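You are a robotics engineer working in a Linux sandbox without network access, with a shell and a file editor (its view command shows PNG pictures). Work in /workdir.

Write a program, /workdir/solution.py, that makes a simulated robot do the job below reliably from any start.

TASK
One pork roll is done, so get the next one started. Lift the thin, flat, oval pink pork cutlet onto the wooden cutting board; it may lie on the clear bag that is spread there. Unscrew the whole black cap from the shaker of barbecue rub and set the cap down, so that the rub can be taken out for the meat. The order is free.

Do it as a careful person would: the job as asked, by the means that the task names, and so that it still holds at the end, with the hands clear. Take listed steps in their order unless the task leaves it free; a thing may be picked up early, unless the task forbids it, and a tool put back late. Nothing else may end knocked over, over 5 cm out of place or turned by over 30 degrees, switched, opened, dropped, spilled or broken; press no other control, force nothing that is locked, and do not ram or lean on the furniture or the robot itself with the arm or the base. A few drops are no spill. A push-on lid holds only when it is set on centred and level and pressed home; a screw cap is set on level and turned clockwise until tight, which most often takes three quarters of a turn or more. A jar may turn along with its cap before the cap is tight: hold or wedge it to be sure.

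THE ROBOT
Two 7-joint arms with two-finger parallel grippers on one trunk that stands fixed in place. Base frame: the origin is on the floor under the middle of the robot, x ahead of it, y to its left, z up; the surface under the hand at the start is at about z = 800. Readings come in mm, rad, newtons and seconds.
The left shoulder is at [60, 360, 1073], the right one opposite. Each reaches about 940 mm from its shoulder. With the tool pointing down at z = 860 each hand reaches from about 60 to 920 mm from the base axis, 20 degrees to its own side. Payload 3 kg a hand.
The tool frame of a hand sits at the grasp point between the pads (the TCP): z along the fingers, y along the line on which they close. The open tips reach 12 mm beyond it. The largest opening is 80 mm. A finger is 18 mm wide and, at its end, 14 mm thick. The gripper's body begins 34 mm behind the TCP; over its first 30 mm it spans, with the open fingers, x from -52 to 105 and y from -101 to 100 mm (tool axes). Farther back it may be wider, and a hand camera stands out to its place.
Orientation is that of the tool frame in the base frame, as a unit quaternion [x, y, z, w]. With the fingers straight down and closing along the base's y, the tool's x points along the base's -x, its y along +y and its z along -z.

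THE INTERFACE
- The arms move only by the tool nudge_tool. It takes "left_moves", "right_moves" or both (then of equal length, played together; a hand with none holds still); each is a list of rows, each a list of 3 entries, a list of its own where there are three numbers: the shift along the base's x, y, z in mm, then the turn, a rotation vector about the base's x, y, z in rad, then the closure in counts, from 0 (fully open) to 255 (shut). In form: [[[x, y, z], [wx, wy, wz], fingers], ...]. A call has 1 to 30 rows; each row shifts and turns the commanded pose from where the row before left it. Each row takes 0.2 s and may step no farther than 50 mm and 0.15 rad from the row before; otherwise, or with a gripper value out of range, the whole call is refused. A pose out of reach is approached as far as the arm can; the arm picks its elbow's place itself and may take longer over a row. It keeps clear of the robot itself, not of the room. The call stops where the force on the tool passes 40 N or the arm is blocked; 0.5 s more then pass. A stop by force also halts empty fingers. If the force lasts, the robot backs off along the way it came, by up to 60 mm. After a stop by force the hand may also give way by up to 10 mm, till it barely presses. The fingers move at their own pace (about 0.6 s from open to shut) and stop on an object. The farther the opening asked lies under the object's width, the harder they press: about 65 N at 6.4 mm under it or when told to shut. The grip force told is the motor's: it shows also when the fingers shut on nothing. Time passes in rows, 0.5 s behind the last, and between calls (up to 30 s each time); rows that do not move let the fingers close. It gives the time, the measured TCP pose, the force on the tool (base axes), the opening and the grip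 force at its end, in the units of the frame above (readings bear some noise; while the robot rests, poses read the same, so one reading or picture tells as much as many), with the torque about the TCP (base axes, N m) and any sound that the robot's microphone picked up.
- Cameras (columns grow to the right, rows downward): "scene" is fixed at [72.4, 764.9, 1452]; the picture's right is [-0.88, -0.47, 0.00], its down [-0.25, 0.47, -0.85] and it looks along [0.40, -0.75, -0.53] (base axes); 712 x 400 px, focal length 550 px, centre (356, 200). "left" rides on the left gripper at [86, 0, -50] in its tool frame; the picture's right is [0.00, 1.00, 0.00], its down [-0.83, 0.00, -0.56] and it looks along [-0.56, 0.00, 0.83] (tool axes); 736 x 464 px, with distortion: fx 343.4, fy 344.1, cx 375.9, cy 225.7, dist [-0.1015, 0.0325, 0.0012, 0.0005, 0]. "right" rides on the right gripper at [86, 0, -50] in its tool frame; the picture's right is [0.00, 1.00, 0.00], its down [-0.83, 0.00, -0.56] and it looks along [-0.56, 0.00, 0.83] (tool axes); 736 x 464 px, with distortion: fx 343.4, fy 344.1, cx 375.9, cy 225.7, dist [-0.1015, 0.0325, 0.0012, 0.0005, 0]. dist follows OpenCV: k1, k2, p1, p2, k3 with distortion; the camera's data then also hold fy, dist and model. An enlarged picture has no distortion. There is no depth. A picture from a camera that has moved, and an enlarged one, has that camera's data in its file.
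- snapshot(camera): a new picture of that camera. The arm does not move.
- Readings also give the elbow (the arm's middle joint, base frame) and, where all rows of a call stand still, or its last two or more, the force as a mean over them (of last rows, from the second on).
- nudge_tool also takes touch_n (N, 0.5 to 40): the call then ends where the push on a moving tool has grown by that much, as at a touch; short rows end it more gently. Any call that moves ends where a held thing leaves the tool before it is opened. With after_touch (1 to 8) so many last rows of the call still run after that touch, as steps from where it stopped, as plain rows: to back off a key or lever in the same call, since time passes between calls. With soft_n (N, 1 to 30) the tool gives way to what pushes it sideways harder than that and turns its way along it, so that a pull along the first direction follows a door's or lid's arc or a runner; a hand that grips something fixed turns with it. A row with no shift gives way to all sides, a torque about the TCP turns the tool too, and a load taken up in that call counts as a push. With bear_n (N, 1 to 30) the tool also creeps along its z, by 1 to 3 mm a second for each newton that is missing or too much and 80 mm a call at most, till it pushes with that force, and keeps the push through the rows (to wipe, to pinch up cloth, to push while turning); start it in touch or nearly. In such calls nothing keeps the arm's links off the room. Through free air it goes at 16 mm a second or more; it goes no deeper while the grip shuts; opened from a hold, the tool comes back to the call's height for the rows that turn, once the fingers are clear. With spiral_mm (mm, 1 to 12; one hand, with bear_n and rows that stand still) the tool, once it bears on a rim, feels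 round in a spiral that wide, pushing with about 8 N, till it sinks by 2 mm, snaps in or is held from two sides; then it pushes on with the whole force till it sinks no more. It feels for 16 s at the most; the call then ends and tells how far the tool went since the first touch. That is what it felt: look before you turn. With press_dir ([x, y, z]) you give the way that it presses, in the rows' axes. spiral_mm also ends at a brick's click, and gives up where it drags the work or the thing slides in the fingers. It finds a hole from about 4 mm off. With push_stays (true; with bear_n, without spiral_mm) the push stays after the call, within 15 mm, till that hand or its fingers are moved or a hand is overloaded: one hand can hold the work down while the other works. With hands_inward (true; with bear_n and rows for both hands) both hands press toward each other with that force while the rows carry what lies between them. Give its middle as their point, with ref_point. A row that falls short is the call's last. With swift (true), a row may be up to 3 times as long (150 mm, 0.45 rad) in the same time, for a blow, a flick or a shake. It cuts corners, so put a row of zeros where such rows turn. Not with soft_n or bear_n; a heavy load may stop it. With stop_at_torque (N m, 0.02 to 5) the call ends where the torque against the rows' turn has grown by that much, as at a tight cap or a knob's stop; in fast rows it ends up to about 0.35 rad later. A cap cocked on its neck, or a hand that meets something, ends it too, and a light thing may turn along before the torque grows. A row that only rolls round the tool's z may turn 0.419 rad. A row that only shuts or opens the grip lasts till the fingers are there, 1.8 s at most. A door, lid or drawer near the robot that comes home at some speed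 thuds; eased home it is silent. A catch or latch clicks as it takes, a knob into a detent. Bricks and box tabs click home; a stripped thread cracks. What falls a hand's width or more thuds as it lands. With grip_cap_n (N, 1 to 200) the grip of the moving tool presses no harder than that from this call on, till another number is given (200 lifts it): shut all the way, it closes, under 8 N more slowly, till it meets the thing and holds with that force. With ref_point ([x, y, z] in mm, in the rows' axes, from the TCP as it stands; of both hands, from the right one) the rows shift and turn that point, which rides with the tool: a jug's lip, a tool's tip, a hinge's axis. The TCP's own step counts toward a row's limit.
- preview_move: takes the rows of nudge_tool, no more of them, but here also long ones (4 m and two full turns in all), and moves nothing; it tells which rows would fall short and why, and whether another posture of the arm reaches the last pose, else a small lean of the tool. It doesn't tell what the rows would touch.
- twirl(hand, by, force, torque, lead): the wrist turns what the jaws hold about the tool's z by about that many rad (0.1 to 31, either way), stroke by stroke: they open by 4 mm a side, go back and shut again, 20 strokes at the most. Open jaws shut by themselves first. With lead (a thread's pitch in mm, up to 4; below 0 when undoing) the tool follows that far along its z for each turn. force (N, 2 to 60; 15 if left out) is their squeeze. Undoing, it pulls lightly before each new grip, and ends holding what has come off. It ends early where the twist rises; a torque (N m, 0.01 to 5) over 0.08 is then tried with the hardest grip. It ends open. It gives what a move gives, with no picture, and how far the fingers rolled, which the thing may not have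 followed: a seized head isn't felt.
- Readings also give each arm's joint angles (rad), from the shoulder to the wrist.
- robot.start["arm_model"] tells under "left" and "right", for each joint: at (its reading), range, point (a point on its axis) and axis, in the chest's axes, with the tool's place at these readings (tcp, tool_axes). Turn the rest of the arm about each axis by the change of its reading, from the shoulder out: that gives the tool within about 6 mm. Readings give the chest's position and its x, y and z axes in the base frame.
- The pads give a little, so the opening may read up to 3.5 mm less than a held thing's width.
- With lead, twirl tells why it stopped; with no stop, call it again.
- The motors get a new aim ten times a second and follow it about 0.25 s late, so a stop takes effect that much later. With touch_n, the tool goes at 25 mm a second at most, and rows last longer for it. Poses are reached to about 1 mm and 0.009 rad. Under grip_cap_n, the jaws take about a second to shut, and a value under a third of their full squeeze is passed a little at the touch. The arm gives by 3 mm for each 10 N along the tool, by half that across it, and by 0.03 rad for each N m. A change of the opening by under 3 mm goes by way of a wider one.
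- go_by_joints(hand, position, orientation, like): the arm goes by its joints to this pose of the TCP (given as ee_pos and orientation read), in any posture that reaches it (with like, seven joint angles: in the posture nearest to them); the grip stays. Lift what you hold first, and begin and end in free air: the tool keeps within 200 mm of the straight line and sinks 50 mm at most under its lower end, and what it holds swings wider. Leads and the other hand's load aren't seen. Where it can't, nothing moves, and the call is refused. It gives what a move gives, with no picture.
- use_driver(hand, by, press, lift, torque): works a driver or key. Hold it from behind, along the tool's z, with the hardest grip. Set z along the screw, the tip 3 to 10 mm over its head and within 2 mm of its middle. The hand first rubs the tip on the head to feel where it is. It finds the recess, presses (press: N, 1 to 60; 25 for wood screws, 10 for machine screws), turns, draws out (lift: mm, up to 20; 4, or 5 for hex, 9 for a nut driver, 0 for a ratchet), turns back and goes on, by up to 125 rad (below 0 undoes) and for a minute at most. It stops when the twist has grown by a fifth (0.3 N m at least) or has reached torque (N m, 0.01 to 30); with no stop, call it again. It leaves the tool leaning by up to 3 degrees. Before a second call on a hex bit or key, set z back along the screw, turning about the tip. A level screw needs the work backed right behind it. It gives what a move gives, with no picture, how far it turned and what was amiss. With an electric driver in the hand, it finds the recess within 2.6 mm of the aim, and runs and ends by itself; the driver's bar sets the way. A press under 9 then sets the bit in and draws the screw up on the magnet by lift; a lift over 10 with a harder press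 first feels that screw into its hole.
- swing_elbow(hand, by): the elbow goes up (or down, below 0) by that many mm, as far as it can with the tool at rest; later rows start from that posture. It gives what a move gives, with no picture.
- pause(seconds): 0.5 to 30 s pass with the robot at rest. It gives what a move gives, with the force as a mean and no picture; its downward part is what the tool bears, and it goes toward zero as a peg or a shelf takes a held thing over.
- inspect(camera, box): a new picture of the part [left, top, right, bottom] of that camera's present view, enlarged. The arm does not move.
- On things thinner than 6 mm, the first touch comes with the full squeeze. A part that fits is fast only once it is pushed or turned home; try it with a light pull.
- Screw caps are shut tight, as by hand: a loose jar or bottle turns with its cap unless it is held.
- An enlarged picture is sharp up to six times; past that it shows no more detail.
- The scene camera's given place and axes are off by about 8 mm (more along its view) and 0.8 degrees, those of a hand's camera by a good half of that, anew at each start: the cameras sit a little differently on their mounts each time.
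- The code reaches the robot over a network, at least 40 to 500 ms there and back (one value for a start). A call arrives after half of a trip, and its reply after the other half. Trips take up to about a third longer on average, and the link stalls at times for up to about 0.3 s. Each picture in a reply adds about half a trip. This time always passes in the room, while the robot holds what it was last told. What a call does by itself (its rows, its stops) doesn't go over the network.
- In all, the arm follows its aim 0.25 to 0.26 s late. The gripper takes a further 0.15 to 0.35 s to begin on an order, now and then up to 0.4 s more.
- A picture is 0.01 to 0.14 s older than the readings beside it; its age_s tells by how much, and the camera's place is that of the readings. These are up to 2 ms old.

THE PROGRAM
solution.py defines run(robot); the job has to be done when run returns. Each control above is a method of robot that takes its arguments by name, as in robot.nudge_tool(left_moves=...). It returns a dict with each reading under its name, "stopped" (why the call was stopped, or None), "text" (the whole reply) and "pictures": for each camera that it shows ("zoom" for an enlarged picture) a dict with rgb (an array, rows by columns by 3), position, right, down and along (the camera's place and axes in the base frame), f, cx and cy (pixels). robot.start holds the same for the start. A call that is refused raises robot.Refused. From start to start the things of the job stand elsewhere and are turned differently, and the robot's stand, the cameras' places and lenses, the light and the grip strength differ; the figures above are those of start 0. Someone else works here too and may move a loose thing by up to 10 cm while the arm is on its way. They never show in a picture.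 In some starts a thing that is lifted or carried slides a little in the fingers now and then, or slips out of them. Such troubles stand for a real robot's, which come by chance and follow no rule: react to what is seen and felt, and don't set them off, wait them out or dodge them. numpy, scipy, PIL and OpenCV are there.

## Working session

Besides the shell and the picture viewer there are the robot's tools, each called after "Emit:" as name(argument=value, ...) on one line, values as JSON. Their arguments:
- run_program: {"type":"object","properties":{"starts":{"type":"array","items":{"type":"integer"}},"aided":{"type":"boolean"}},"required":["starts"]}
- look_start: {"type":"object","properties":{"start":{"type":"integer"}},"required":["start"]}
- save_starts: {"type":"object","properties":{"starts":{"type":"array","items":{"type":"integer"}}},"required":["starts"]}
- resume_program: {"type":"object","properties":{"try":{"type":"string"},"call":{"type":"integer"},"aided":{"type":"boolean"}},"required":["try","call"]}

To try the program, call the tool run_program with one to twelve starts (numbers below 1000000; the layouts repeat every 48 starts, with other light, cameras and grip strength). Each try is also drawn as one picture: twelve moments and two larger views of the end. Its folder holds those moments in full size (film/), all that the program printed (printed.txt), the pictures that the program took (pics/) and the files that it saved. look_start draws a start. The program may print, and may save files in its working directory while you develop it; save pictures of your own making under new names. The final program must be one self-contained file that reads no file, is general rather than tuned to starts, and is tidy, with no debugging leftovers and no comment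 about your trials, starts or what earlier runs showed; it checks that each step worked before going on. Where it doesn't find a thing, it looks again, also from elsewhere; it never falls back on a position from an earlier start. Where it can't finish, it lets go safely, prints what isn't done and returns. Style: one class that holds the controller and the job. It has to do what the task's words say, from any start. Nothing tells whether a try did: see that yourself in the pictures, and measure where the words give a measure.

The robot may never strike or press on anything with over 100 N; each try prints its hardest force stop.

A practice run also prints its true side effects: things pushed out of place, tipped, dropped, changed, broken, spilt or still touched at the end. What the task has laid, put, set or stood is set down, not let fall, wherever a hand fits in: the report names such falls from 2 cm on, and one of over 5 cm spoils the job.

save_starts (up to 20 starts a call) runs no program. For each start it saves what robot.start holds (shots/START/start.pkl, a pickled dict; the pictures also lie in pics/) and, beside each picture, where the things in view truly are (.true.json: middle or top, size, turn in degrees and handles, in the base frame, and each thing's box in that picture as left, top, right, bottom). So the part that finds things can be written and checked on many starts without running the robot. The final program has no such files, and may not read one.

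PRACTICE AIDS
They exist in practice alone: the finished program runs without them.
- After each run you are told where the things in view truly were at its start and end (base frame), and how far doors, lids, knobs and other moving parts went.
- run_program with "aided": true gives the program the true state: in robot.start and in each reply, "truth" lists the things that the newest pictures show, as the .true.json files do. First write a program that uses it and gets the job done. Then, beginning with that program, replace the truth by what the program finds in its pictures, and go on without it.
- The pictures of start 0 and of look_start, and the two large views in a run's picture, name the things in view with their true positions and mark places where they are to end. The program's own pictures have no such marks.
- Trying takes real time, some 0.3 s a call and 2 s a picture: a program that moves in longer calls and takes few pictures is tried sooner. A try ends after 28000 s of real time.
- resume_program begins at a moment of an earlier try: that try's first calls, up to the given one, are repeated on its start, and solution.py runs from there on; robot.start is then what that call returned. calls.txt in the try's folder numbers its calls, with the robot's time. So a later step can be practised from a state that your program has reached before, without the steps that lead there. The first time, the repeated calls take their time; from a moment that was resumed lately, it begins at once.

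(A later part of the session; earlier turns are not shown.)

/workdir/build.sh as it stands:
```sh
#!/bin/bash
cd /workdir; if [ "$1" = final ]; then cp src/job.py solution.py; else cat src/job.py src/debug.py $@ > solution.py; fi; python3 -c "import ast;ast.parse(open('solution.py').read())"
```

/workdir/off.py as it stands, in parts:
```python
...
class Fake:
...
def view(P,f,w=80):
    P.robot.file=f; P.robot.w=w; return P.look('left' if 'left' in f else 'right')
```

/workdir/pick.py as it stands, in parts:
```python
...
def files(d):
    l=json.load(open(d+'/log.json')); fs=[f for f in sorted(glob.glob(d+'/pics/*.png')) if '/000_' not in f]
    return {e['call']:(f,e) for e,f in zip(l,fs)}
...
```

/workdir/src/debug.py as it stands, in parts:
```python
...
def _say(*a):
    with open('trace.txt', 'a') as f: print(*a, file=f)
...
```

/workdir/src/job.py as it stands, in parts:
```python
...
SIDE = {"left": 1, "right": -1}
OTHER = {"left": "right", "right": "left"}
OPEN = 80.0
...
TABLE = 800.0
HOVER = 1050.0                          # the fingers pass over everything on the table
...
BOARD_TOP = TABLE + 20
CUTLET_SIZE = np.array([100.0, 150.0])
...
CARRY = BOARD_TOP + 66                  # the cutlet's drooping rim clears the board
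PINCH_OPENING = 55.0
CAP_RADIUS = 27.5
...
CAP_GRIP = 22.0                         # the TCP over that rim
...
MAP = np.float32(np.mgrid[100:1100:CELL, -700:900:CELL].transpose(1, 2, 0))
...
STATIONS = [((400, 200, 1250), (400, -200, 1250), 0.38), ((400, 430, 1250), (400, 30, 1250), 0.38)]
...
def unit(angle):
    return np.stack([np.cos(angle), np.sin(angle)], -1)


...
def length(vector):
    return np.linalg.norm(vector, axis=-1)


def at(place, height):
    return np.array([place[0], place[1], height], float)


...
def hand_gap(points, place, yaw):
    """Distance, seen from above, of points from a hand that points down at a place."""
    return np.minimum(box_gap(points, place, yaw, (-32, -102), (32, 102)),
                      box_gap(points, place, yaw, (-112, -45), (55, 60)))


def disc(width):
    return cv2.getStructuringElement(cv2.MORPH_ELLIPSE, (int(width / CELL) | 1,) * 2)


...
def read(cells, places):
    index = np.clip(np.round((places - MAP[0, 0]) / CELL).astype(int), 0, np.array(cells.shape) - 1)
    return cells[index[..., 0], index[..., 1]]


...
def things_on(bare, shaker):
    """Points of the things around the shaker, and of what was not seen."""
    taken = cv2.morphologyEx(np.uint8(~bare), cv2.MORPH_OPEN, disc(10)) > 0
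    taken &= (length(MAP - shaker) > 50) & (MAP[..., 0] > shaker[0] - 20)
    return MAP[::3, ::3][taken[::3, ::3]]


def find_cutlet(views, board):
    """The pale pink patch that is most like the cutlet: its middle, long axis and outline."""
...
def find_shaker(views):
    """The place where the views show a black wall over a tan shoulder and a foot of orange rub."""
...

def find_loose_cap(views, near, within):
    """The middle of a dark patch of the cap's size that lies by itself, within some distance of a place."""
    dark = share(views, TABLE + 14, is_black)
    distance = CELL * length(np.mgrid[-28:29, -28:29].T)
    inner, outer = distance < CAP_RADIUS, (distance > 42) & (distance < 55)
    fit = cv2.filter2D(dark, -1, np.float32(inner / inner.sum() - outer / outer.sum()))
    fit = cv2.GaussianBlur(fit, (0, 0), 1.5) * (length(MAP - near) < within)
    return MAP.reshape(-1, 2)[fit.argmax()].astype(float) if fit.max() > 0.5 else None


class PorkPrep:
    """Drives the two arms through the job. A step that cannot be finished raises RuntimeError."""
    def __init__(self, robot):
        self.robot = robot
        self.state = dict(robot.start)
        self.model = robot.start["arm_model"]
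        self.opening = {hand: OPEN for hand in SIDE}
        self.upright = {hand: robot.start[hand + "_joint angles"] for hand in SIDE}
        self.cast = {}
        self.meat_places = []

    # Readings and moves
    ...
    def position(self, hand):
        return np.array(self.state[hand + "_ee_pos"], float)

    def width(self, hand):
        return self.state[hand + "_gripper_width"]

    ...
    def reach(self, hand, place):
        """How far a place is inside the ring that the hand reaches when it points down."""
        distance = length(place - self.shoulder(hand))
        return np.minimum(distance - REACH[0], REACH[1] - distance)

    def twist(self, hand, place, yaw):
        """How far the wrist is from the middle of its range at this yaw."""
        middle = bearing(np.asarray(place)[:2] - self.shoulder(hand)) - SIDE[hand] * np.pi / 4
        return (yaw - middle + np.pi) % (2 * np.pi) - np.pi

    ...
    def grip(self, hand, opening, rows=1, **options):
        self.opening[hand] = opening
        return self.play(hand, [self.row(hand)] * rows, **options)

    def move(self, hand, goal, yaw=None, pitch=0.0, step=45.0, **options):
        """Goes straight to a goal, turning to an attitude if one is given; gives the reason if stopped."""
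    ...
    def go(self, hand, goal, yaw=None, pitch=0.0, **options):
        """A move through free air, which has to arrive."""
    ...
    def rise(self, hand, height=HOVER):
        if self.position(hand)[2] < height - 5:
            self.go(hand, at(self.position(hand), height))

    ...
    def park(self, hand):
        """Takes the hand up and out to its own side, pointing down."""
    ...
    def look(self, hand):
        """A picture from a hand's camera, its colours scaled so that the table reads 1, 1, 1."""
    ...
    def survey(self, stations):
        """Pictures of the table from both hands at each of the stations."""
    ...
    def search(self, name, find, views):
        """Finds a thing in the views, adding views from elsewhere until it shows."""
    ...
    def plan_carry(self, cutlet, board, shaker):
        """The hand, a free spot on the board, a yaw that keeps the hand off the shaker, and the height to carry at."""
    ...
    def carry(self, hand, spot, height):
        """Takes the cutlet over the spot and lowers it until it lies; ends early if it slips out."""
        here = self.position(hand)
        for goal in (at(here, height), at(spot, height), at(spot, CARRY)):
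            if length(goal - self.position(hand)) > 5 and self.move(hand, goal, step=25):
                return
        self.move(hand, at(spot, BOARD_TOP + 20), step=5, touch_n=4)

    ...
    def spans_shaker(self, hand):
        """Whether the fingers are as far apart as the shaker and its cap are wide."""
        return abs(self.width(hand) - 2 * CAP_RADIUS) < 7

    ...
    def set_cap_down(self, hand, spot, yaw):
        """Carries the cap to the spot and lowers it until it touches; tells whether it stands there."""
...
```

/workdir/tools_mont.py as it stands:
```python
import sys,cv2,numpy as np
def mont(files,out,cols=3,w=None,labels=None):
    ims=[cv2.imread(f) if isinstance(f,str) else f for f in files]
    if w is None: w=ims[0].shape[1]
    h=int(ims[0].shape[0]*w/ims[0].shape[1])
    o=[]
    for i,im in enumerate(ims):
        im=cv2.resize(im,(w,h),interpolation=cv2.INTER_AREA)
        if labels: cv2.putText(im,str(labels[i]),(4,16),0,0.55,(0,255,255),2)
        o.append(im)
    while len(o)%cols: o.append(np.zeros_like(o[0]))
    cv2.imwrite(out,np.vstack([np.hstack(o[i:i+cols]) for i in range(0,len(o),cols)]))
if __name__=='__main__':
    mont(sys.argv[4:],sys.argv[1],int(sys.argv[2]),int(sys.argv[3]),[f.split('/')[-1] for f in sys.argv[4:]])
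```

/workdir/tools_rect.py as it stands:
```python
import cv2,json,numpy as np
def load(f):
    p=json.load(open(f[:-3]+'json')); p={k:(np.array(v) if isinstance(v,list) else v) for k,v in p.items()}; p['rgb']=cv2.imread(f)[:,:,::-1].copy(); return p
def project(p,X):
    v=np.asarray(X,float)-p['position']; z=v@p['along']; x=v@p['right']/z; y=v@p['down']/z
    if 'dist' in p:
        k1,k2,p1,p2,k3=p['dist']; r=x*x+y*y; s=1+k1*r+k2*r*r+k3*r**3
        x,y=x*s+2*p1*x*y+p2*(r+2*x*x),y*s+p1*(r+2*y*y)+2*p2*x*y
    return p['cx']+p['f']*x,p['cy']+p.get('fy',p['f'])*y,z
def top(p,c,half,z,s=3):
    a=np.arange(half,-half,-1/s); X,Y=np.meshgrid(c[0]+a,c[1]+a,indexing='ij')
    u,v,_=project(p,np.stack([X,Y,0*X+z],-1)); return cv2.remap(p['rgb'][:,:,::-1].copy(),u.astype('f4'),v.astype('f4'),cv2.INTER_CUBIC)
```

```bash
cd /workdir; sed -n 420,712p src/job.py; cat src/debug.py; cat tr.sh summ.py; ls exp runs
```

```text
            for hand in sorted(SIDE, key=lambda h: SIDE[h] * (self.position(h)[1] - goals[h][1])):
                self.go(hand, goals[hand], 0.0, pitch)
            views += [self.look(hand) for hand in SIDE]
        return views

    def search(self, name, find, views):
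        """Finds a thing in the views, adding views from elsewhere until it shows."""
        found = find(views)
        for station in SPARE_STATIONS + STATIONS + FAR_STATIONS:
            if found is not None:
                break
            views += self.survey([station])
            found = find(views[-4:])
        if found is None:
            raise RuntimeError(f"the {name} was not found")
        return found

    # The cutlet

    def move_cutlet(self):
        views = self.survey(STATIONS + FAR_STATIONS)
        board = self.search("cutting board", find_board, views)
        shaker = find_shaker(views)
        cutlet = self.search("cutlet", lambda some: find_cutlet(some, board), views)
        for _ in range(8):
            if board["inside"][cutlet["patch"]].min() > 5:
                return
            self.meat_places.append(cutlet["place"])
            hand, spot, yaw, height = self.plan_carry(cutlet, board, shaker)
            self.park(OTHER[hand])
            self.go(hand, at(cutlet["place"], HOVER), yaw)
            views = [self.look(hand)]
            nearby = find_shaker(views)
            if nearby is not None and (shaker is None or length(nearby - shaker) > 15):
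                shaker = nearby
                continue
            if self.pinch(hand, cutlet["place"], board):
                self.carry(hand, spot, height)
            self.grip(hand, PINCH_OPENING)
            self.rise(hand)
            self.grip(hand, OPEN)
            cutlet = self.search("cutlet", lambda some: find_cutlet(some, board), [self.look(hand)])
        if board["inside"][cutlet["patch"]].min() <= 5:
            raise RuntimeError("it could not be picked up and carried")

    def plan_carry(self, cutlet, board, shaker):
        """The hand, a free spot on the board, a yaw that keeps the hand off the shaker, and the height to carry at."""
        plans = []
        for hand in SIDE:
            distance = length(MAP - self.shoulder(hand))
            merit = np.minimum(board["room"], 110) - 0.15 * distance - 1000 * (self.reach(hand, MAP) < 0)
            spot = MAP.reshape(-1, 2)[merit.argmax()].astype(float)
            if read(board["room"], spot) < 55 or self.reach(hand, cutlet["place"]) < 0:
                continue
            way = np.linspace(cutlet["place"], spot, 30)
            for turn in np.radians(np.arange(0, 360, 10)):
                yaw = cutlet["axis"] + turn
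                twist = max(abs(self.twist(hand, place, yaw)) for place in (way[0], way[-1]))
                gaps = np.full(len(way), 100.0) if shaker is None else hand_gap(shaker, way, yaw) - CAP_RADIUS
                if twist < 2.6 and gaps[0] > 12:
                    cost = (60 * abs(np.sin(turn)) + 4 * max(0, 35 - gaps[0]) + 150 * (gaps.min() < 12) + 5 * twist
                            - merit.max())
                    plans.append((cost, hand, spot, yaw, CARRY if gaps.min() >= 12 else HOVER))
        if not plans:
            raise RuntimeError("no hand can take it to a free place on the board")
        return min(plans, key=lambda plan: plan[0])[1:]

    def pinch(self, hand, place, board):
        """Presses on the cutlet's middle, gathers a fold and lifts it; tells whether it came along."""
        for height in (TABLE + 200, TABLE + 135):
            self.go(hand, at(place, height))
            cutlet = find_cutlet([self.look(hand)], board)
            if cutlet is None or length(cutlet["place"] - place) > 20:
                return False
            place = cutlet["place"]
        self.opening[hand] = PINCH_OPENING
        base = BOARD_TOP if read(board["inside"], place) > -45 else TABLE
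        self.go(hand, at(place, base + 42), step=30)
        self.move(hand, at(place, TABLE + 10), step=3, touch_n=3)
        self.grip(hand, PINCH_OPENING, 3, bear_n=30)
        for _ in range(3):
            self.grip(hand, 0, 4, bear_n=30, grip_cap_n=25)
            if self.width(hand) < 1.6:
                break
        if not self.move(hand, at(place, CARRY + 10), step=10) and self.holds_cutlet(hand):
            return True
        self.move(hand, at(place, base + 26), step=4, touch_n=3)
        return False

    def holds_cutlet(self, hand):
        """Whether the hand bears the cutlet's weight."""
        self.call("pause", seconds=3)
        return -self.force(hand)[2] > CUTLET_WEIGHT / 2

    def carry(self, hand, spot, height):
        """Takes the cutlet over the spot and lowers it until it lies; ends early if it slips out."""
        here = self.position(hand)
        for goal in (at(here, height), at(spot, height), at(spot, CARRY)):
            if length(goal - self.position(hand)) > 5 and self.move(hand, goal, step=25):
                return
        self.move(hand, at(spot, BOARD_TOP + 20), step=5, touch_n=4)

    # The cap

    def remove_cap(self):
        for _ in range(5):
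            views = self.survey(STATIONS)
            shaker = self.search("shaker", find_shaker, views)
            bare = share(views, TABLE, is_table) > 0.3
            holder, heading, joints = self.plan_hold(shaker, bare)
            shaker = self.hold_shaker(holder, shaker, heading, joints)
            if shaker is not None:
                break
            self.release_shaker(holder)
        else:
            raise RuntimeError("the shaker could not be taken hold of")
        turner = OTHER[holder]
        spot, yaw = self.plan_set_down(turner, shaker, heading, bare)
        for _ in range(4):
            self.unscrew(turner, shaker, heading)
            placed = self.set_cap_down(turner, spot, yaw)
            self.go(turner, at(shaker, HOVER), heading)
            if is_open(self.look(turner), shaker):
                break
        else:
            raise RuntimeError("the cap is still on the shaker")
        self.park(turner)
        self.release_shaker(holder)
        if not placed:
            raise RuntimeError("the cap slipped out of the fingers")

    def hold_place(self, shaker, heading, back=0.0, height=HOLD):
        """The holding hand's TCP; the heading points from the shaker to its wrist."""
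        return at(shaker + (back + 3) * unit(heading), height)

    def plan_hold(self, shaker, bare):
        """The hand that holds the shaker, and from where: over bare table, with room in both arms' joints."""
        points = things_on(bare, shaker)
        plans = []
        for holder, side in SIDE.items():
            turner = OTHER[holder]
            for heading in side * np.radians(np.arange(25, 125, 7.5)):
                if self.reach(turner, shaker) < 0 or abs(self.twist(turner, shaker, heading)) > 2.2:
                    continue
                seed = ELBOW_OUT if side > 0 else ELBOW_OUT * MIRROR
                low, margin = self.posture(holder, self.hold_place(shaker, heading), heading, HOLD_PITCH, seed)
                high, spare = self.posture(holder, self.hold_place(shaker, heading, 150, HOVER), heading, HOLD_PITCH, low)
                wrist = self.chain(holder, low)[2][4]
                if min(margin, spare) < 0.08 or wrist[2] < TABLE + 75:
                    continue
                gap = min(box_gap(points, shaker, heading, (0, -55), (290, 55)).min(),
                          box_gap(points, shaker, heading, (35, -102), (150, 102)).min(),
                          length(points - wrist[:2] - 25 * unit(heading)).min() - 80)
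                plans.append((min(gap, 30) + 100 * min(margin, spare, 0.5), holder, heading, high))
        if not plans:
            raise RuntimeError("the two hands cannot both reach the shaker")
        return max(plans, key=lambda plan: plan[0])[1:]

    def hold_shaker(self, holder, shaker, heading, joints):
        """Grips the shaker from the side while the other hand watches; gives its place, or None if it has moved."""
        turner = OTHER[holder]
        self.park(turner)
        self.swing(holder, self.hold_place(shaker, heading, 150, HOVER), heading, HOLD_PITCH, joints)
        # Seen from opposite sides, the errors of the camera's mount cancel.
        twist = self.twist(turner, shaker, heading)
        middle = heading - twist + np.clip(twist, -1, 1)
        sightings = []
        for yaw in (middle - np.pi / 2, middle + np.pi / 2, heading):
            self.go(turner, at(shaker, HOVER), yaw)
            sightings.append(fit_cap(self.look(turner), shaker))
        if any(place is None or length(place - sightings[0]) > 28 for place in sightings):
            return None
        shaker = (sightings[0] + sightings[1]) / 2
        error = sightings[2] - shaker
        for back, height, options in ((70, HOLD + 110, {}), (45, HOLD + 25, {"step": 25}), (45, HOLD, {"touch_n": 6}),
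                                      (0, HOLD, {"touch_n": 6})):
            if self.move(holder, self.hold_place(shaker, heading, back, height), **options):
                return None
            place = fit_cap(self.look(turner), shaker + error)
            if place is None or length(place - error - shaker) > 5:
                return None
        self.grip(holder, 0, grip_cap_n=200)
        place = fit_cap(self.look(turner), shaker + error)
        return place - error if place is not None and self.spans_shaker(holder) else None

    def spans_shaker(self, hand):
        """Whether the fingers are as far apart as the shaker and its cap are wide."""
        return abs(self.width(hand) - 2 * CAP_RADIUS) < 7

    def unscrew(self, turner, shaker, heading):
        """Turns the cap stroke by stroke until a light pull meets nothing, and lifts it off the neck."""
        self.go(turner, at(shaker, CAP_FOOT + 70), heading - STROKE / 2, step=25)
        self.go(turner, at(shaker, CAP_FOOT + CAP_GRIP), step=10, touch_n=8)
        for stroke in range(1, 13):
            self.grip(turner, 0, grip_cap_n=200)
            if not self.spans_shaker(turner):
                raise RuntimeError("the fingers did not close on the cap")
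            self.play(turner, [self.row(turner, (0, 0, THREAD_RISE / 14), (0, 0, STROKE / 14))] * 14)
            if self.lift_cap(turner):
                return
            self.grip(turner, 70)
            sink = CAP_FOOT + CAP_GRIP + THREAD_RISE * min(stroke, 5) - self.position(turner)[2]
            self.play(turner, [self.row(turner, (0, 0, sink / 4), (0, 0, -STROKE / 4))] * 4)
        raise RuntimeError("the cap did not come free")

    def lift_cap(self, hand):
        """Draws the cap up in small steps, giving way sideways; eases off if its thread still holds it."""
        yielding = np.zeros(3)
        for step in (2, 2, 2, 2, 4, 6, 10):
            self.play(hand, [self.row(hand, at(yielding, step))] + [self.row(hand)] * 3)
            yielding = GIVE * self.force(hand)
            if self.force(hand)[2] < -3 and self.spans_shaker(hand):
                self.play(hand, [self.row(hand, yielding)])
                return False
        return True

    def plan_set_down(self, turner, shaker, heading, bare):
        """A spot of bare table for the cap, and a yaw that keeps the hand off the shaker and its holder."""
        clear = room(bare)
        things = things_on(bare, shaker)
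        holder = shaker + np.mgrid[35:300:20, -100:101:20].reshape(2, -1).T @ np.array([unit(heading), unit(heading + np.pi / 2)])
        fingers = shaker + 55 * unit(np.linspace(0, 2 * np.pi, 16))
        obstacles = np.vstack([holder, fingers])
        # The floor looks like the table, which is only sure to come as near as the things that lay on it.
        nearest = min([shaker[0] + 40] + [place[0] - 20 for place in self.meat_places])
        plans = []
        for angle in np.radians(np.arange(0, 360, 15)):
            for distance in (130, 160, 190, 220):
                spot = shaker + distance * unit(angle)
                if self.reach(turner, spot) < 0 or read(clear, spot) < 40 or spot[0] < nearest:
                    continue
                meat = min([110] + [length(spot - place) for place in self.meat_places])
                merit = min(read(clear, spot), 80) + min(self.reach(turner, spot), 50) + 0.4 * meat - 0.2 * distance
                for yaw in heading + np.radians([0, -30, 30, -60, 60]):
                    if abs(self.twist(turner, spot, yaw)) < 2.6 and hand_gap(obstacles, spot, yaw).min() > 12:
                        gap = hand_gap(things, spot, yaw).min()
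                        plans.append((merit + min(gap, 40) - 10 * abs(yaw - heading), spot, yaw))
        if not plans:
            raise RuntimeError("there is no free place to set the cap down")
        return max(plans, key=lambda plan: plan[0])[1:]

    def set_cap_down(self, hand, spot, yaw):
        """Carries the cap to the spot and lowers it until it touches; tells whether it stands there."""
        here = self.position(hand) + (0, 0, 20)
        for goal, turned in ((here, None), (at(spot, here[2]), yaw), (at(spot, TABLE + CAP_GRIP + 22), None)):
            if self.spans_shaker(hand) and self.move(hand, goal, turned, step=25) and self.spans_shaker(hand):
                raise RuntimeError("the way to the table was blocked")
        touched = self.spans_shaker(hand) and self.move(hand, at(spot, TABLE + 12), step=1.2, touch_n=3)
        placed = touched and self.spans_shaker(hand)
        self.grip(hand, OPEN)
        self.rise(hand)
        return bool(placed) and find_loose_cap([self.look(hand)], spot, 30) is not None

    def release_shaker(self, holder):
        """Eases the level hand open, draws it back and up, and parks it."""
        if self.opening[holder] == 0:
            self.grip(holder, 0, 2, grip_cap_n=8)
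            self.grip(holder, min(self.width(holder) + 5, OPEN), 3)
        self.grip(holder, OPEN)
        back = at(unit(self.angles(holder)[0]), 0)
        if self.position(holder)[2] < HOLD + 60:
            self.go(holder, self.position(holder) + 45 * back + (0, 0, 8), step=15)
            self.go(holder, at(self.position(holder) + 70 * back, HOVER), step=30)
        self.park(holder)

    # The job

    def let_go(self):
        """Sets down what a hand still carries, opens both hands and takes them clear."""
        for hand in sorted(SIDE, key=lambda h: self.angles(h)[1]):
            try:
                if self.angles(hand)[1] > 1:
                    self.release_shaker(hand)
                    continue
                if self.opening[hand] == 0:
                    self.move(hand, at(self.position(hand), TABLE + 14), step=5, touch_n=3)
                self.grip(hand, OPEN)
                self.park(hand)
            except (RuntimeError, self.robot.Refused) as trouble:
                print(f"The {hand} hand is not clear: {trouble}.")

    def work(self):
        for step, name in ((self.move_cutlet, "laying the cutlet on the board"), (self.remove_cap, "taking the cap off")):
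            try:
                step()
                print(f"Done: {name}.")
            except (RuntimeError, self.robot.Refused) as trouble:
                print(f"Not done: {name}; {trouble}.")
                self.let_go()


def run(robot):
    PorkPrep(robot).work()


import json as _json, time as _time
np.set_printoptions(precision=1, suppress=True, linewidth=170)
_LOG = []
def _fmt(v):
    if isinstance(v, dict): return {k: _fmt(x) for k, x in v.items() if np.size(x) < 4}
    if isinstance(v, (tuple, list)): return [_fmt(x) for x in v]
    if isinstance(v, np.ndarray): return np.round(v.astype(float), 2 if v.size == 7 else 1).tolist() if v.size < 9 else '..'
    if isinstance(v, (float, np.floating)): return round(float(v), 2)
    return v
def _say(*a):
    with open('trace.txt', 'a') as f: print(*a, file=f)
def _wrap_fn(name):
    f = globals()[name]
    def g(*a, **k):
        r = f(*a, **k); _say('  ', name, '->', _fmt(r)); return r
    globals()[name] = g
for _n in ('find_cutlet', 'find_board', 'find_shaker', 'fit_cap', 'find_loose_cap', 'is_open'):
    if _n in globals(): _wrap_fn(_n)
def _wrap_m(name):
    f = getattr(PorkPrep, name)
    def g(self, *a, **k):
        _say('>', name); r = f(self, *a, **k); _say('<', name, _fmt(r)); return r
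    setattr(PorkPrep, name, g)
for _n in ('plan_carry', 'pinch', 'carry', 'plan_hold', 'hold_shaker', 'unscrew', 'plan_set_down', 'set_cap_down', 'release_shaker', 'let_go', 'holds_cutlet', 'recover_cap'):
    if hasattr(PorkPrep, _n): _wrap_m(_n)
_call = PorkPrep.call
_T = {}; _N = [0]
def _c(self, control, **k):
    r = _call(self, control, **k); s = self.state; _N[0] += 1
    h = k.get('hand') or k.get('camera') or ('left' if 'left_moves' in k else 'right')
    t = r.get('truth') or []
    t = t.get('things', []) if isinstance(t, dict) else t
    for x in t:
        c = x.get('centre')
        if c and 'pickle' not in x['name'] and 'flap' not in x['name'] and x['name'] in _T and np.linalg.norm(np.subtract(c, _T[x['name']]['centre'])) > 1.5: _say('   TRUTH', x['name'], _T[x['name']]['centre'], '->', c, x.get('yaw'), x.get('tilt'), x.get('top_z'))
        if c: _T[x['name']] = x
    if control == 'snapshot' and h in SIDE:
        _LOG.append(dict(call=_N[0], hand=h, opening=self.width(h), tcp=s[h + '_ee_pos'], truth={n: _T[n] for n in _T if any(w in n for w in ('cutlet', 'cap', 'shaker', 'board', 'bag'))}))
        _json.dump(_LOG, open('log.json', 'w')); _say(_N[0], 'snap', h)
    elif control == 'pause':
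        _say(_N[0], 'pause', r.get('left_mean force'), r.get('right_mean force'))
    elif h in SIDE:
        o = {a: b for a, b in k.items() if not a.endswith('_moves') and a not in ('hand', 'position', 'orientation', 'like')}
        q = np.array(s[h + '_joint angles']); lo, hi = np.array(self.model[h]['range']).T
        _say(_N[0], s['clock'], control[:5], h, s[h + '_ee_pos'], np.degrees(self.angles(h)), 'w', s[h + '_gripper_width'], 'g', s[h + '_grip_force'], 'F', r.get(h + '_mean force') or s[h + '_contact_force'], 'Mz', s[h + '_moment'][2], 'mg', round(np.minimum(q - lo, hi - q).min(), 2), o or '', (r['stopped'] or '')[:70], r.get('sound') or '')
    return r
PorkPrep.call = _c
#!/bin/bash
# tr.sh run from-pattern lines
sed -n "/$2/,\$p" runs/$1/trace.txt | grep -v "^[0-9]* snap" | grep -v "TRUTH black" | sed -e 's/nudge //; s/ Mz [-0-9.]*//; s/grip_cap_n/gc/; s/ose now lies.*/STOP/' | cut -c1-${4:-170} | head -${3:-60}
import sys,glob,re,numpy as np
for d in sorted(glob.glob('runs/'+sys.argv[1]+'_*')):
    T=open(d+'/trace.txt').read(); L=T.split('\n')
    pauses=[min(float(a),float(b)) for a,b in re.findall(r'pause \[.*?, .*?, (.*?)\] \[.*?, .*?, (.*?)\]',T)]
    other=[max(float(a),float(b)) for a,b in re.findall(r'pause \[.*?, .*?, (.*?)\] \[.*?, .*?, (.*?)\]',T)]
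    U=T[T.find('> unscrew'):T.rfind('< unscrew')]
    F=np.array([[float(x) for x in m] for m in re.findall(r'F \[(.*?), (.*?), (.*?)\]',U)]) if U else np.zeros((1,3))
    tilt=[int(x) for x in re.findall(r'TRUTH barbecue rub.*\] \S+ (\d+)',T)]
    cap=re.findall(r'TRUTH black sifter.*-> (\[.*?\]) \S+ (\S+)',T)
    mg=min(float(x) for x in re.findall(r' mg (\S+)',T))
    stops={re.sub(r'[-\d.]+','#',m)[:50] for m in re.findall(r' mg \S+ (?:\{.*?\})? *(\S.*)',T) if not m.startswith('{')}
    print(d[5:],'pinches',T.count('> pinch'),'w',pauses,other,'holds',T.count('> hold_shaker'),'strokes',U.count("'grip_cap_n': 200"),'Flat',np.hypot(F[:,0],F[:,1]).max().round(),'Fz',F[:,2].min(),F[:,2].max(),'tilt',max(tilt,default=0),'cap',cap[-1:] ,'mg',mg,[s for s in stops if 'touch' not in s])
exp:
base.py
e1.py
e108.py
e2.py
e3.py
e4.py
e5.py
e6.py
e7.py
e8.py
e9.py
e9b.py
kin.py
nop.py

runs:
003_start3
004_start3
005_start0
006_start5
007_start5
008_start5
009_start3
010_start20
011_start10
011_start11
011_start13
011_start14
011_start16
011_start20
011_start7
011_start8
012_start11
012_start13
012_start14
012_start16
012_start7
012_start8
013_start1
013_start12
013_start17
013_start19
013_start2
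013_start22
013_start24
013_start27
013_start6
013_start9
014_start5
015_start1
015_start12
015_start17
015_start19
015_start22
015_start24
015_start26
015_start27
015_start6
015_start9
016_start9
017_start9
018_start17
018_start48
018_start50
018_start51
018_start52
018_start55
018_start56
018_start58
018_start59
018_start61
018_start62
018_start63
019_start48
019_start53
019_start64
019_start66
019_start68
019_start69
019_start71
019_start73
019_start76
019_start77
019_start78
019_start79
020_start102
020_start105
020_start108
020_start115
020_start118
020_start120
020_start122
020_start123
020_start97
020_start98
021_start108
022_start108
023_start108
```

```bash
cd /workdir; ./tr.sh 020_start108 "find_board" 40 190; cat off.py; cat pick.py; ls runs/020_start108 runs/020_start108/film
```

```text
   find_board -> {'score': 0.46, 'middle': [840.0, 388.0], 'yaw': -0.03}
   find_shaker -> [316.0, 232.0]
   find_cutlet -> {'score': 1.0, 'place': [402.2, 298.6], 'axis': 1.59}
> plan_carry
< plan_carry ['left', [680.0, 360.0], 3.86, 886.0]
13 26.6 right [400.7, -518.6, 1220.4] [0.2 0. ] w 79.9 g 0.1 F [0.6, 0.2, 0.7] mg 0.8   
14 31.9 left [404.9, 299.0, 1048.6] [-139.     0.1] w 80.4 g 0.1 F [0.4, -0.3, 0.4] mg 0.33   
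   find_shaker -> [312.0, 224.0]
> pinch
16 33.7 left [402.0, 298.8, 1000.3] [-139.     0.1] w 80.4 g 0.0 F [0.4, 0.9, 0.5] mg 0.25   
   find_cutlet -> {'score': 1.0, 'place': [395.4, 299.9], 'axis': 1.58}
18 35.4 left [394.8, 300.3, 936.0] [-139.     0.1] w 80.4 g 0.0 F [0.0, 0.2, 0.3] mg 0.15   
   find_cutlet -> {'score': 1.0, 'place': [396.6, 300.5], 'axis': 1.58}
20 37.5 left [396.5, 300.7, 841.0] [-139.     0.1] w 54.9 g 0.0 F [0.6, -0.1, 0.7] mg 0.13   
21 40.2 left [397.5, 300.2, 820.2] [-139.     0.1] w 54.9 g 0.1 F [-0.1, -0.1, 2.0] mg 0.14 {'touch_n': 3} stopped in row 10 (left hand): the force on the tool changed by as muc 
22 41.6 left [399.4, 300.3, 817.3] [-139.     0.3] w 54.9 g 0.6 F [-1.81, 0.14, 19.86] mg 0.15 {'bear_n': 30}  
23 47.0 left [400.6, 300.2, 816.2] [-138.6    0.6] w 0.6 g 42.5 F [-0.12, -0.35, 29.86] mg 0.15 {'bear_n': 30, 'gc': 25}  
24 49.4 left [394.1, 300.8, 885.4] [-138.5    0.3] w 0.6 g 42.8 F [-0.4, 0.7, -0.8] mg 0.12   
> holds_cutlet
25 pause [0.01, 0.13, -1.0] [-0.01, -0.08, -0.04]
< holds_cutlet True
< pinch True
> carry
26 56.4 left [678.7, 359.5, 886.1] [-138.5    0.1] w 0.6 g 42.3 F [0.1, 0.3, -1.2] mg 1.09   
27 59.1 left [679.9, 360.9, 841.9] [-138.6    0.3] w 0.6 g 43.0 F [-0.1, -0.7, 2.1] mg 1.09 {'touch_n': 4}  
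< carry None
28 60.7 left [679.7, 360.7, 840.5] [-139.     0.3] w 54.4 g 0.1 F [-0.31, 0.11, 1.58] mg 1.09   
29 62.5 left [680.7, 361.6, 1050.4] [-139.     0.3] w 54.4 g 0.1 F [-0.4, 0.2, -0.8] mg 1.19   
30 63.9 left [680.9, 361.5, 1050.5] [-139.     0.3] w 79.8 g 0.0 F [0.16, 0.16, 0.08] mg 1.19   
   find_cutlet -> {'score': 1.0, 'place': [674.5, 361.4], 'axis': 1.31}
32 69.0 left [398.5, 198.5, 1249.0] [ 0.4 21.7] w 79.8 g 0.0 F [-0.4, 0.4, 0.0] mg 1.11   
33 72.1 right [399.4, -202.3, 1249.7] [-0.2 21.7] w 79.9 g 0.1 F [0.5, 0.0, 0.1] mg 1.11   
36 75.8 left [401.1, 429.8, 1250.1] [ 0.1 21.7] w 79.8 g 0.0 F [-0.5, 0.4, -0.1] mg 1.07   
37 77.8 right [400.2, 30.0, 1249.6] [ 0.3 21.9] w 79.9 g 0.0 F [0.2, -0.4, -0.5] mg 1.28   
   find_shaker -> [332.0, 244.0]
> plan_hold
< plan_hold ['right', -1.35, [-0.01, -0.01, 0.71, 2.46, 1.88, 1.18, 0.65]]
> hold_shaker
40 82.3 left [399.8, 520.9, 1218.3] [-0.1  0.1] w 79.8 g 0.0 F [-0.6, 0.5, 0.3] mg 0.8   
41 85.6 go_by right [364.6, 94.1, 1050.1] [-77.5  83.1] w 79.9 g 0.1 F [-1.0, -0.2, -0.1] mg 0.57   
import sys,pickle,json,glob,time; sys.path.insert(0,'/workdir/src')
import job; from job import *
from tools_rect import load
from tools_mont import mont
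np.set_printoptions(precision=2,suppress=True,linewidth=200)
class Fake:
    Refused=ValueError
    def __init__(s,n=0): s.start=pickle.load(open(f'/workdir/shots/{n}/start.pkl','rb')); s.file=None
    def snapshot(s,camera): return {'pictures':{camera:load(s.file)},camera+'_gripper_width':s.w}
def view(P,f,w=80):
    P.robot.file=f; P.robot.w=w; return P.look('left' if 'left' in f else 'right')
import json,glob,sys
def files(d):
    l=json.load(open(d+'/log.json')); fs=[f for f in sorted(glob.glob(d+'/pics/*.png')) if '/000_' not in f]
    return {e['call']:(f,e) for e,f in zip(l,fs)}
if __name__=='__main__':
    import cv2; from tools_mont import mont
    ims=[]
    for a in sys.argv[3:]:
        r,c=a.split(':')
        for k in c.split(','): ims.append(cv2.imread(files('runs/'+r)[int(k)][0]))
    mont(ims,'v/a.png',int(sys.argv[1]),int(sys.argv[2]))
runs/020_start108:
calls.txt
film
film.png
log.json
pics
printed.txt
solution.py
trace.txt

runs/020_start108/film:
00_0s.png
01_17s.png
02_32s.png
03_53s.png
04_69s.png
05_92s.png
06_104s.png
07_126s.png
08_141s.png
09_167s.png
10_189s.png
11_219s.png
```

```bash
cd /workdir; grep -H "< plan_carry" runs/01[89]_*/trace.txt runs/020_*/trace.txt | sed 's/runs.//; s/.trace.txt:< plan_carry//' ; cat exp/nop.py; cat runs/020_start108/printed.txt | head -20
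```

```text
018_start17 ['left', [780.0, 312.0], 4.72, 886.0]
018_start48 ['left', [680.0, 226.0], 4.71, 886.0]
018_start50 ['left', [676.0, 360.0], 4.72, 886.0]
018_start51 ['left', [674.0, 360.0], 4.72, 886.0]
018_start52 ['left', [686.0, 310.0], 4.71, 886.0]
018_start52 ['left', [686.0, 310.0], 4.91, 886.0]
018_start55 ['left', [676.0, 350.0], 4.72, 886.0]
018_start56 ['left', [778.0, 412.0], 4.71, 886.0]
018_start58 ['left', [784.0, 312.0], 4.73, 886.0]
018_start59 ['left', [678.0, 350.0], 4.73, 886.0]
018_start61 ['left', [778.0, 310.0], 4.72, 886.0]
018_start62 ['left', [680.0, 358.0], 4.71, 886.0]
018_start63 ['left', [674.0, 404.0], 4.72, 886.0]
019_start48 ['left', [680.0, 228.0], 4.71, 886.0]
019_start53 ['left', [686.0, 316.0], 4.71, 886.0]
019_start64 ['left', [676.0, 344.0], 4.71, 886.0]
019_start66 ['left', [782.0, 310.0], 4.72, 886.0]
019_start68 ['left', [678.0, 360.0], 4.74, 886.0]
019_start69 ['left', [678.0, 322.0], 4.71, 886.0]
019_start71 ['left', [734.0, 166.0], 4.72, 886.0]
019_start73 ['left', [738.0, 58.0], 4.71, 886.0]
019_start76 ['left', [778.0, 316.0], 4.73, 886.0]
019_start77 ['left', [780.0, 404.0], 4.7, 886.0]
019_start78 ['left', [726.0, 360.0], 4.74, 886.0]
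019_start79 ['left', [778.0, 312.0], 4.7, 886.0]
020_start102 ['left', [736.0, 174.0], 3.86, 886.0]
020_start105 ['right', [674.0, -94.0], 2.64, 886.0]
020_start108 ['left', [680.0, 360.0], 3.86, 886.0]
020_start115 ['left', [680.0, 360.0], 4.71, 886.0]
020_start118 ['left', [728.0, 60.0], 4.74, 886.0]
020_start120 ['left', [682.0, 316.0], 4.72, 886.0]
020_start122 ['left', [738.0, 272.0], 4.9, 886.0]
020_start123 ['left', [684.0, 532.0], 4.73, 886.0]
020_start97 ['left', [674.0, 412.0], 4.72, 886.0]
020_start98 ['left', [678.0, 356.0], 4.72, 886.0]

def run(robot):
    robot.snapshot(camera='scene')
Done: laying the cutlet on the board.
Done: taking the cap off.
```

```bash
cd /workdir; cat > t12.py <<'EOF'
from off import *
from pick import files
import re
for d in sorted(glob.glob('runs/019_*')+glob.glob('runs/018_*')+glob.glob('runs/020_*')):
    F=files(d); P=PorkPrep(Fake(0))
    T=open(d+'/trace.txt').read()
    sh=[np.array([float(a),float(b)]) for a,b in re.findall(r'find_shaker -> \[(.*?), (.*?)\]',T)]
    cs=sorted(F)
    for c in cs[:2]: view(P,F[c][0])
    out=[]
    for c in cs[6:9]:
        f,e=F[c]; t=time.time(); v=view(P,f,e['opening']); s=find_shaker([v])
        out.append((round(e['tcp'][2]), None if s is None else (s-sh[0]).round().tolist()))
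    print(d[5:],'rel',(sh[0]-np.array(e['tcp'][:2])).round(),out,round(time.time()-t,2))
EOF
python3 t12.py
```

```text
018_start17 rel [  38. -201.] [(1051, [-4.0, 0.0]), (1000, [-4.0, 0.0]), (935, None)] 0.25
018_start48 rel [ -51. -162.] [(1050, [12.0, 0.0]), (1000, [12.0, -4.0]), (935, None)] 0.28
018_start50 rel [-116. -151.] [(1051, [8.0, 4.0]), (1002, None), (934, None)] 0.24
018_start51 rel [   9. -139.] [(1051, [4.0, -4.0]), (1000, [4.0, -4.0]), (933, None)] 0.23
018_start52 rel [  34. -149.] [(1052, [4.0, -12.0]), (998, [4.0, -12.0]), (935, None)] 0.22
018_start55 rel [ -80. -386.] [(1052, [0.0, -8.0]), (1000, None), (935, None)] 0.21
018_start56 rel [-120. -295.] [(1052, None), (1000, None), (936, None)] 0.22
018_start58 rel [  26. -304.] [(1050, [-4.0, 0.0]), (1000, None), (934, None)] 0.21
018_start59 rel [-170. -308.] [(1048, None), (1001, None), (933, None)] 0.21
018_start61 rel [   0. -282.] [(1050, [8.0, -4.0]), (1002, [4.0, 4.0]), (934, None)] 0.21
018_start62 rel [ -30. -293.] [(1051, [-4.0, 0.0]), (998, [-4.0, 8.0]), (934, None)] 0.22
018_start63 rel [  22. -241.] [(1051, [0.0, 4.0]), (1000, [0.0, 4.0]), (937, None)] 0.21
019_start48 rel [ -50. -162.] [(1050, [12.0, 0.0]), (1001, [12.0, -4.0]), (934, None)] 0.21
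019_start53 rel [ -39. -205.] [(1049, [-8.0, -8.0]), (1000, [-8.0, -8.0]), (934, None)] 0.21
019_start64 rel [ -48. -340.] [(1048, [0.0, 12.0]), (999, None), (936, None)] 0.21
019_start66 rel [-105. -131.] [(1051, [-4.0, 4.0]), (999, None), (937, None)] 0.22
019_start68 rel [ -87. -368.] [(1049, [-4.0, -8.0]), (1001, None), (936, None)] 0.22
019_start69 rel [ -78. -261.] [(1049, [4.0, 0.0]), (999, [4.0, 0.0]), (933, None)] 0.21
019_start71 rel [-173. -140.] [(1050, None), (998, None), (937, None)] 0.22
019_start73 rel [-133. -139.] [(1051, None), (1000, None), (934, None)] 0.22
019_start76 rel [  27. -178.] [(1048, [0.0, 0.0]), (999, [0.0, 0.0]), (935, None)] 0.21
019_start77 rel [-147. -322.] [(1048, None), (1000, None), (934, None)] 0.21
019_start78 rel [-156. -211.] [(1051, None), (999, None), (936, None)] 0.22
019_start79 rel [-126. -273.] [(1051, None), (1000, None), (937, None)] 0.22
020_start102 rel [-134.    1.] [(1051, [-8.0, 0.0]), (1000, None), (935, None)] 0.21
020_start105 rel [-150.   10.] [(1050, [8.0, 4.0]), (1002, [8.0, 4.0]), (934, None)] 0.31
020_start108 rel [-79. -68.] [(1049, [-4.0, -8.0]), (1000, [-4.0, -8.0]), (936, None)] 0.22
020_start115 rel [  65. -139.] [(1049, [0.0, -4.0]), (1002, [0.0, -8.0]), (936, None)] 0.25
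020_start118 rel [-176. -106.] [(1050, [0.0, 8.0]), (1000, [-4.0, 8.0]), (934, None)] 0.21
020_start120 rel [ -15. -430.] [(1050, [-4.0, 4.0]), (1000, None), (936, None)] 0.22
020_start122 rel [  51. -107.] [(1050, [0.0, -8.0]), (999, [0.0, -8.0]), (935, None)] 0.22
020_start123 rel [-102. -386.] [(1052, [-8.0, -12.0]), (1000, None), (936, None)] 0.22
020_start97 rel [-179. -231.] [(1050, None), (1000, None), (934, None)] 0.22
020_start98 rel [-106. -150.] [(1050, None), (1000, None), (933, None)] 0.21
```

```bash
cd /workdir; cp src/job.py src/job_v2.py; python3 - <<'EOF'
p='src/job.py'; s=open(p).read()
def rep(a,b):
    global s
    assert s.count(a)==1,(s.count(a),a)
    s=s.replace(a,b)

rep('''def find_loose_cap(views, near, within):
    """The middle of a dark patch of the cap's size that lies by itself, within some distance of a place."""
''','''def find_loose_cap(views, region):
    """The middle of a dark patch of the cap's size that lies by itself in a region of the map."""
''')
rep("fit = cv2.GaussianBlur(fit, (0, 0), 1.5) * (length(MAP - near) < within)","fit = cv2.GaussianBlur(fit, (0, 0), 1.5) * region")

rep('''def disc(width):''','''def circle(centre, radius):
    return centre + radius * unit(np.linspace(0, 2 * np.pi, 16))


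def disc(width):''')
rep('''        fingers = shaker + 55 * unit(np.linspace(0, 2 * np.pi, 16))
        obstacles = np.vstack([holder, fingers])
''','''        obstacles = np.vstack([holder, circle(shaker, 2 * CAP_RADIUS)])
''')

# cutlet: one approach that watches both the cutlet and the shaker
rep('''        shaker = find_shaker(views)
        cutlet = self.search("cutlet", lambda some: find_cutlet(some, board), views)
        for _ in range(8):
            if board["inside"][cutlet["patch"]].min() > 5:
                return
            self.meat_places.append(cutlet["place"])
            hand, spot, yaw, height = self.plan_carry(cutlet, board, shaker)
            self.park(OTHER[hand])
            self.go(hand, at(cutlet["place"], HOVER), yaw)
            views = [self.look(hand)]
            nearby = find_shaker(views)
            if nearby is not None and (shaker is None or length(nearby - shaker) > 15):
                shaker = nearby
                continue
            if self.pinch(hand, cutlet["place"], board):
                self.carry(hand, spot, height)
''','''        self.shaker = find_shaker(views)
        cutlet = self.search("cutlet", lambda some: find_cutlet(some, board), views)
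        for _ in range(8):
            if board["inside"][cutlet["patch"]].min() > 5:
                return
            self.meat_places.append(cutlet["place"])
            hand, spot, yaw, height = self.plan_carry(cutlet, board)
            self.park(OTHER[hand])
            place = self.approach(hand, cutlet["place"], yaw, board)
            if place is not None and self.pinch(hand, place, board):
                self.carry(hand, spot, height)
''')
rep('''    def plan_carry(self, cutlet, board, shaker):''','''    def plan_carry(self, cutlet, board):''')
rep('''            way = np.linspace(cutlet["place"], spot, 30)
            for turn''','''            way = np.linspace(cutlet["place"], spot, 30)
            shaker = np.full(2, 1e4) if self.shaker is None else self.shaker
            brushed = length(way[3:] - shaker).min() < CAP_RADIUS + CUTLET_SIZE[1] / 2
            for turn''')
rep('''                gaps = np.full(len(way), 100.0) if shaker is None else hand_gap(shaker, way, yaw) - CAP_RADIUS
                if twist < 2.6 and gaps[0] > 12:
                    cost = (60 * abs(np.sin(turn)) + 4 * max(0, 35 - gaps[0]) + 150 * (gaps.min() < 12) + 5 * twist
                            - merit.max())
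                    plans.append((cost, hand, spot, yaw, CARRY if gaps.min() >= 12 else HOVER))
''','''                gaps = hand_gap(shaker, way, yaw) - CAP_RADIUS
                if twist < 2.6 and gaps[0] > 12:
                    over = brushed or gaps.min() < 12
                    cost = 60 * abs(np.sin(turn)) + 4 * max(0, 35 - gaps[0]) + 150 * over + 5 * twist - merit.max()
                    plans.append((cost, hand, spot, yaw, HOVER if over else CARRY))
''')
rep('''    def pinch(self, hand, place, board):
        """Presses on the cutlet's middle, gathers a fold and lifts it; tells whether it came along."""
        for height in (TABLE + 200, TABLE + 135):
            self.go(hand, at(place, height))
            cutlet = find_cutlet([self.look(hand)], board)
            if cutlet is None or length(cutlet["place"] - place) > 20:
                return False
            place = cutlet["place"]
        self.opening[hand] = PINCH_OPENING
        base = BOARD_TOP if read(board["inside"], place) > -45 else TABLE
        self.go(hand, at(place, base + 42), step=30)
        self.move(hand, at(place, TABLE + 10), step=3, touch_n=3)
''','''    def approach(self, hand, place, yaw, board):
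        """Comes down over the cutlet, looking again on the way; gives its place, or None if it or the shaker has moved."""
        for height in (HOVER, TABLE + 200, TABLE + 135):
            self.go(hand, at(place, height), yaw)
            views = [self.look(hand)]
            shaker, cutlet = find_shaker(views), find_cutlet(views, board)
            if shaker is not None and (self.shaker is None or length(shaker - self.shaker) > 15):
                self.shaker = shaker
                return None
            if cutlet is None or length(cutlet["place"] - place) > 25:
                return None
            place = cutlet["place"]
        return place

    def pinch(self, hand, place, board):
        """Presses on the cutlet's middle, gathers a fold and lifts it; tells whether it came along."""
        base = BOARD_TOP if read(board["inside"], place) > -45 else TABLE
        self.opening[hand] = PINCH_OPENING
        if self.move(hand, at(place, base + 42), step=5, touch_n=4):
            return False
        self.move(hand, at(place, TABLE + 10), step=3, touch_n=3)
''')
rep('''        self.meat_places = []
''','''        self.shaker = None
        self.meat_places = []
''')

# cap
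rep('''        if not placed:
            raise RuntimeError("the cap slipped out of the fingers")
''','''        if not placed and not any(self.fetch_cap(shaker, bare) for _ in range(3)):
            raise RuntimeError("the cap slipped out of the fingers and could not be set down again")
''')
rep('''        here = self.position(hand) + (0, 0, 20)
        for goal, turned in ((here, None), (at(spot, here[2]), yaw), (at(spot, TABLE + CAP_GRIP + 22), None)):
            if self.spans_shaker(hand) and self.move(hand, goal, turned, step=25) and self.spans_shaker(hand):
                raise RuntimeError("the way to the table was blocked")
        touched = self.spans_shaker(hand) and self.move(hand, at(spot, TABLE + 12), step=1.2, touch_n=3)
        placed = touched and self.spans_shaker(hand)
        self.grip(hand, OPEN)
        self.rise(hand)
        return bool(placed) and find_loose_cap([self.look(hand)], spot, 30) is not None
''','''        here = self.position(hand) + (0, 0, 20)
        for goal, turned in ((here, None), (at(spot, here[2]), yaw), (at(spot, TABLE + CAP_GRIP + 22), None)):
            if self.holds_cap(hand) and self.move(hand, goal, turned, step=25) and self.holds_cap(hand):
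                raise RuntimeError("the way to the table was blocked")
        touched = self.holds_cap(hand) and self.move(hand, at(spot, TABLE + 12), step=1.2, touch_n=3)
        placed = touched and self.holds_cap(hand)
        self.grip(hand, OPEN)
        self.rise(hand)
        return bool(placed) and find_loose_cap([self.look(hand)], length(MAP - spot) < 30) is not None

    def holds_cap(self, hand):
        """Whether the shut fingers are kept apart by the cap, whichever way it lies between them."""
        return self.width(hand) > 12

    def fetch_cap(self, shaker, bare):
        """Looks for a cap that has slipped out, picks it up and sets it down; tells whether that worked."""
        cap = self.search("cap", lambda some: find_loose_cap(some, bare), self.survey(STATIONS))
        things = things_on(bare, shaker)
        plans = [(min(hand_gap(things, cap, yaw).min(), 40) + min(self.reach(hand, cap), 50) - abs(self.twist(hand, cap, yaw)),
                  hand, yaw) for hand in SIDE for yaw in np.radians(np.arange(0, 360, 10))
                 if self.reach(hand, cap) > 0 and abs(self.twist(hand, cap, yaw)) < 2.6
                 and hand_gap(shaker, cap, yaw) > CAP_RADIUS + 12]
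        if not plans:
            raise RuntimeError("the cap slipped out and lies where no hand fits")
        _, hand, yaw = max(plans)
        self.park(OTHER[hand])
        for height in (HOVER, TABLE + 135):
            self.go(hand, at(cap, height), yaw)
            cap = find_loose_cap([self.look(hand)], length(MAP - cap) < 25)
            if cap is None:
                return False
        if self.move(hand, at(cap, TABLE + CAP_GRIP), step=5, touch_n=4):
            return False
        self.grip(hand, 0, grip_cap_n=30)
        placed = self.set_cap_down(hand, cap, yaw)
        self.park(hand)
        return placed
''')
open(p,'w').write(s)
p='src/debug.py'; s=open(p).read()
s=s.replace("'recover_cap'","'fetch_cap', 'approach'")
open(p,'w').write(s)
EOF
cat > exp/slipcap.py <<'EOF'

# test only: lets the cap go on the way, to try the recovery
_scd = PorkPrep.set_cap_down
_once = []
def _slip(self, hand, spot, yaw):
    if not _once:
        _once.append(1)
        f = [0.0, 0.35, 0.7, 1.0][int(abs(self.robot.start['left_ee_pos'][0]) * 10) % 4]
        here = self.position(hand) + (0, 0, 20)
        self.move(hand, here, step=25)
        self.move(hand, here + f * (at(spot, here[2]) - here) + (0.1, 0, 0), step=25)
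        _say('INJECT cap slip at', f)
        self.grip(hand, OPEN); self.grip(hand, 0)
    return _scd(self, hand, spot, yaw)
PorkPrep.set_cap_down = _slip
EOF
./build.sh exp/slipcap.py; wc -l solution.py
```

```text
814 solution.py
```

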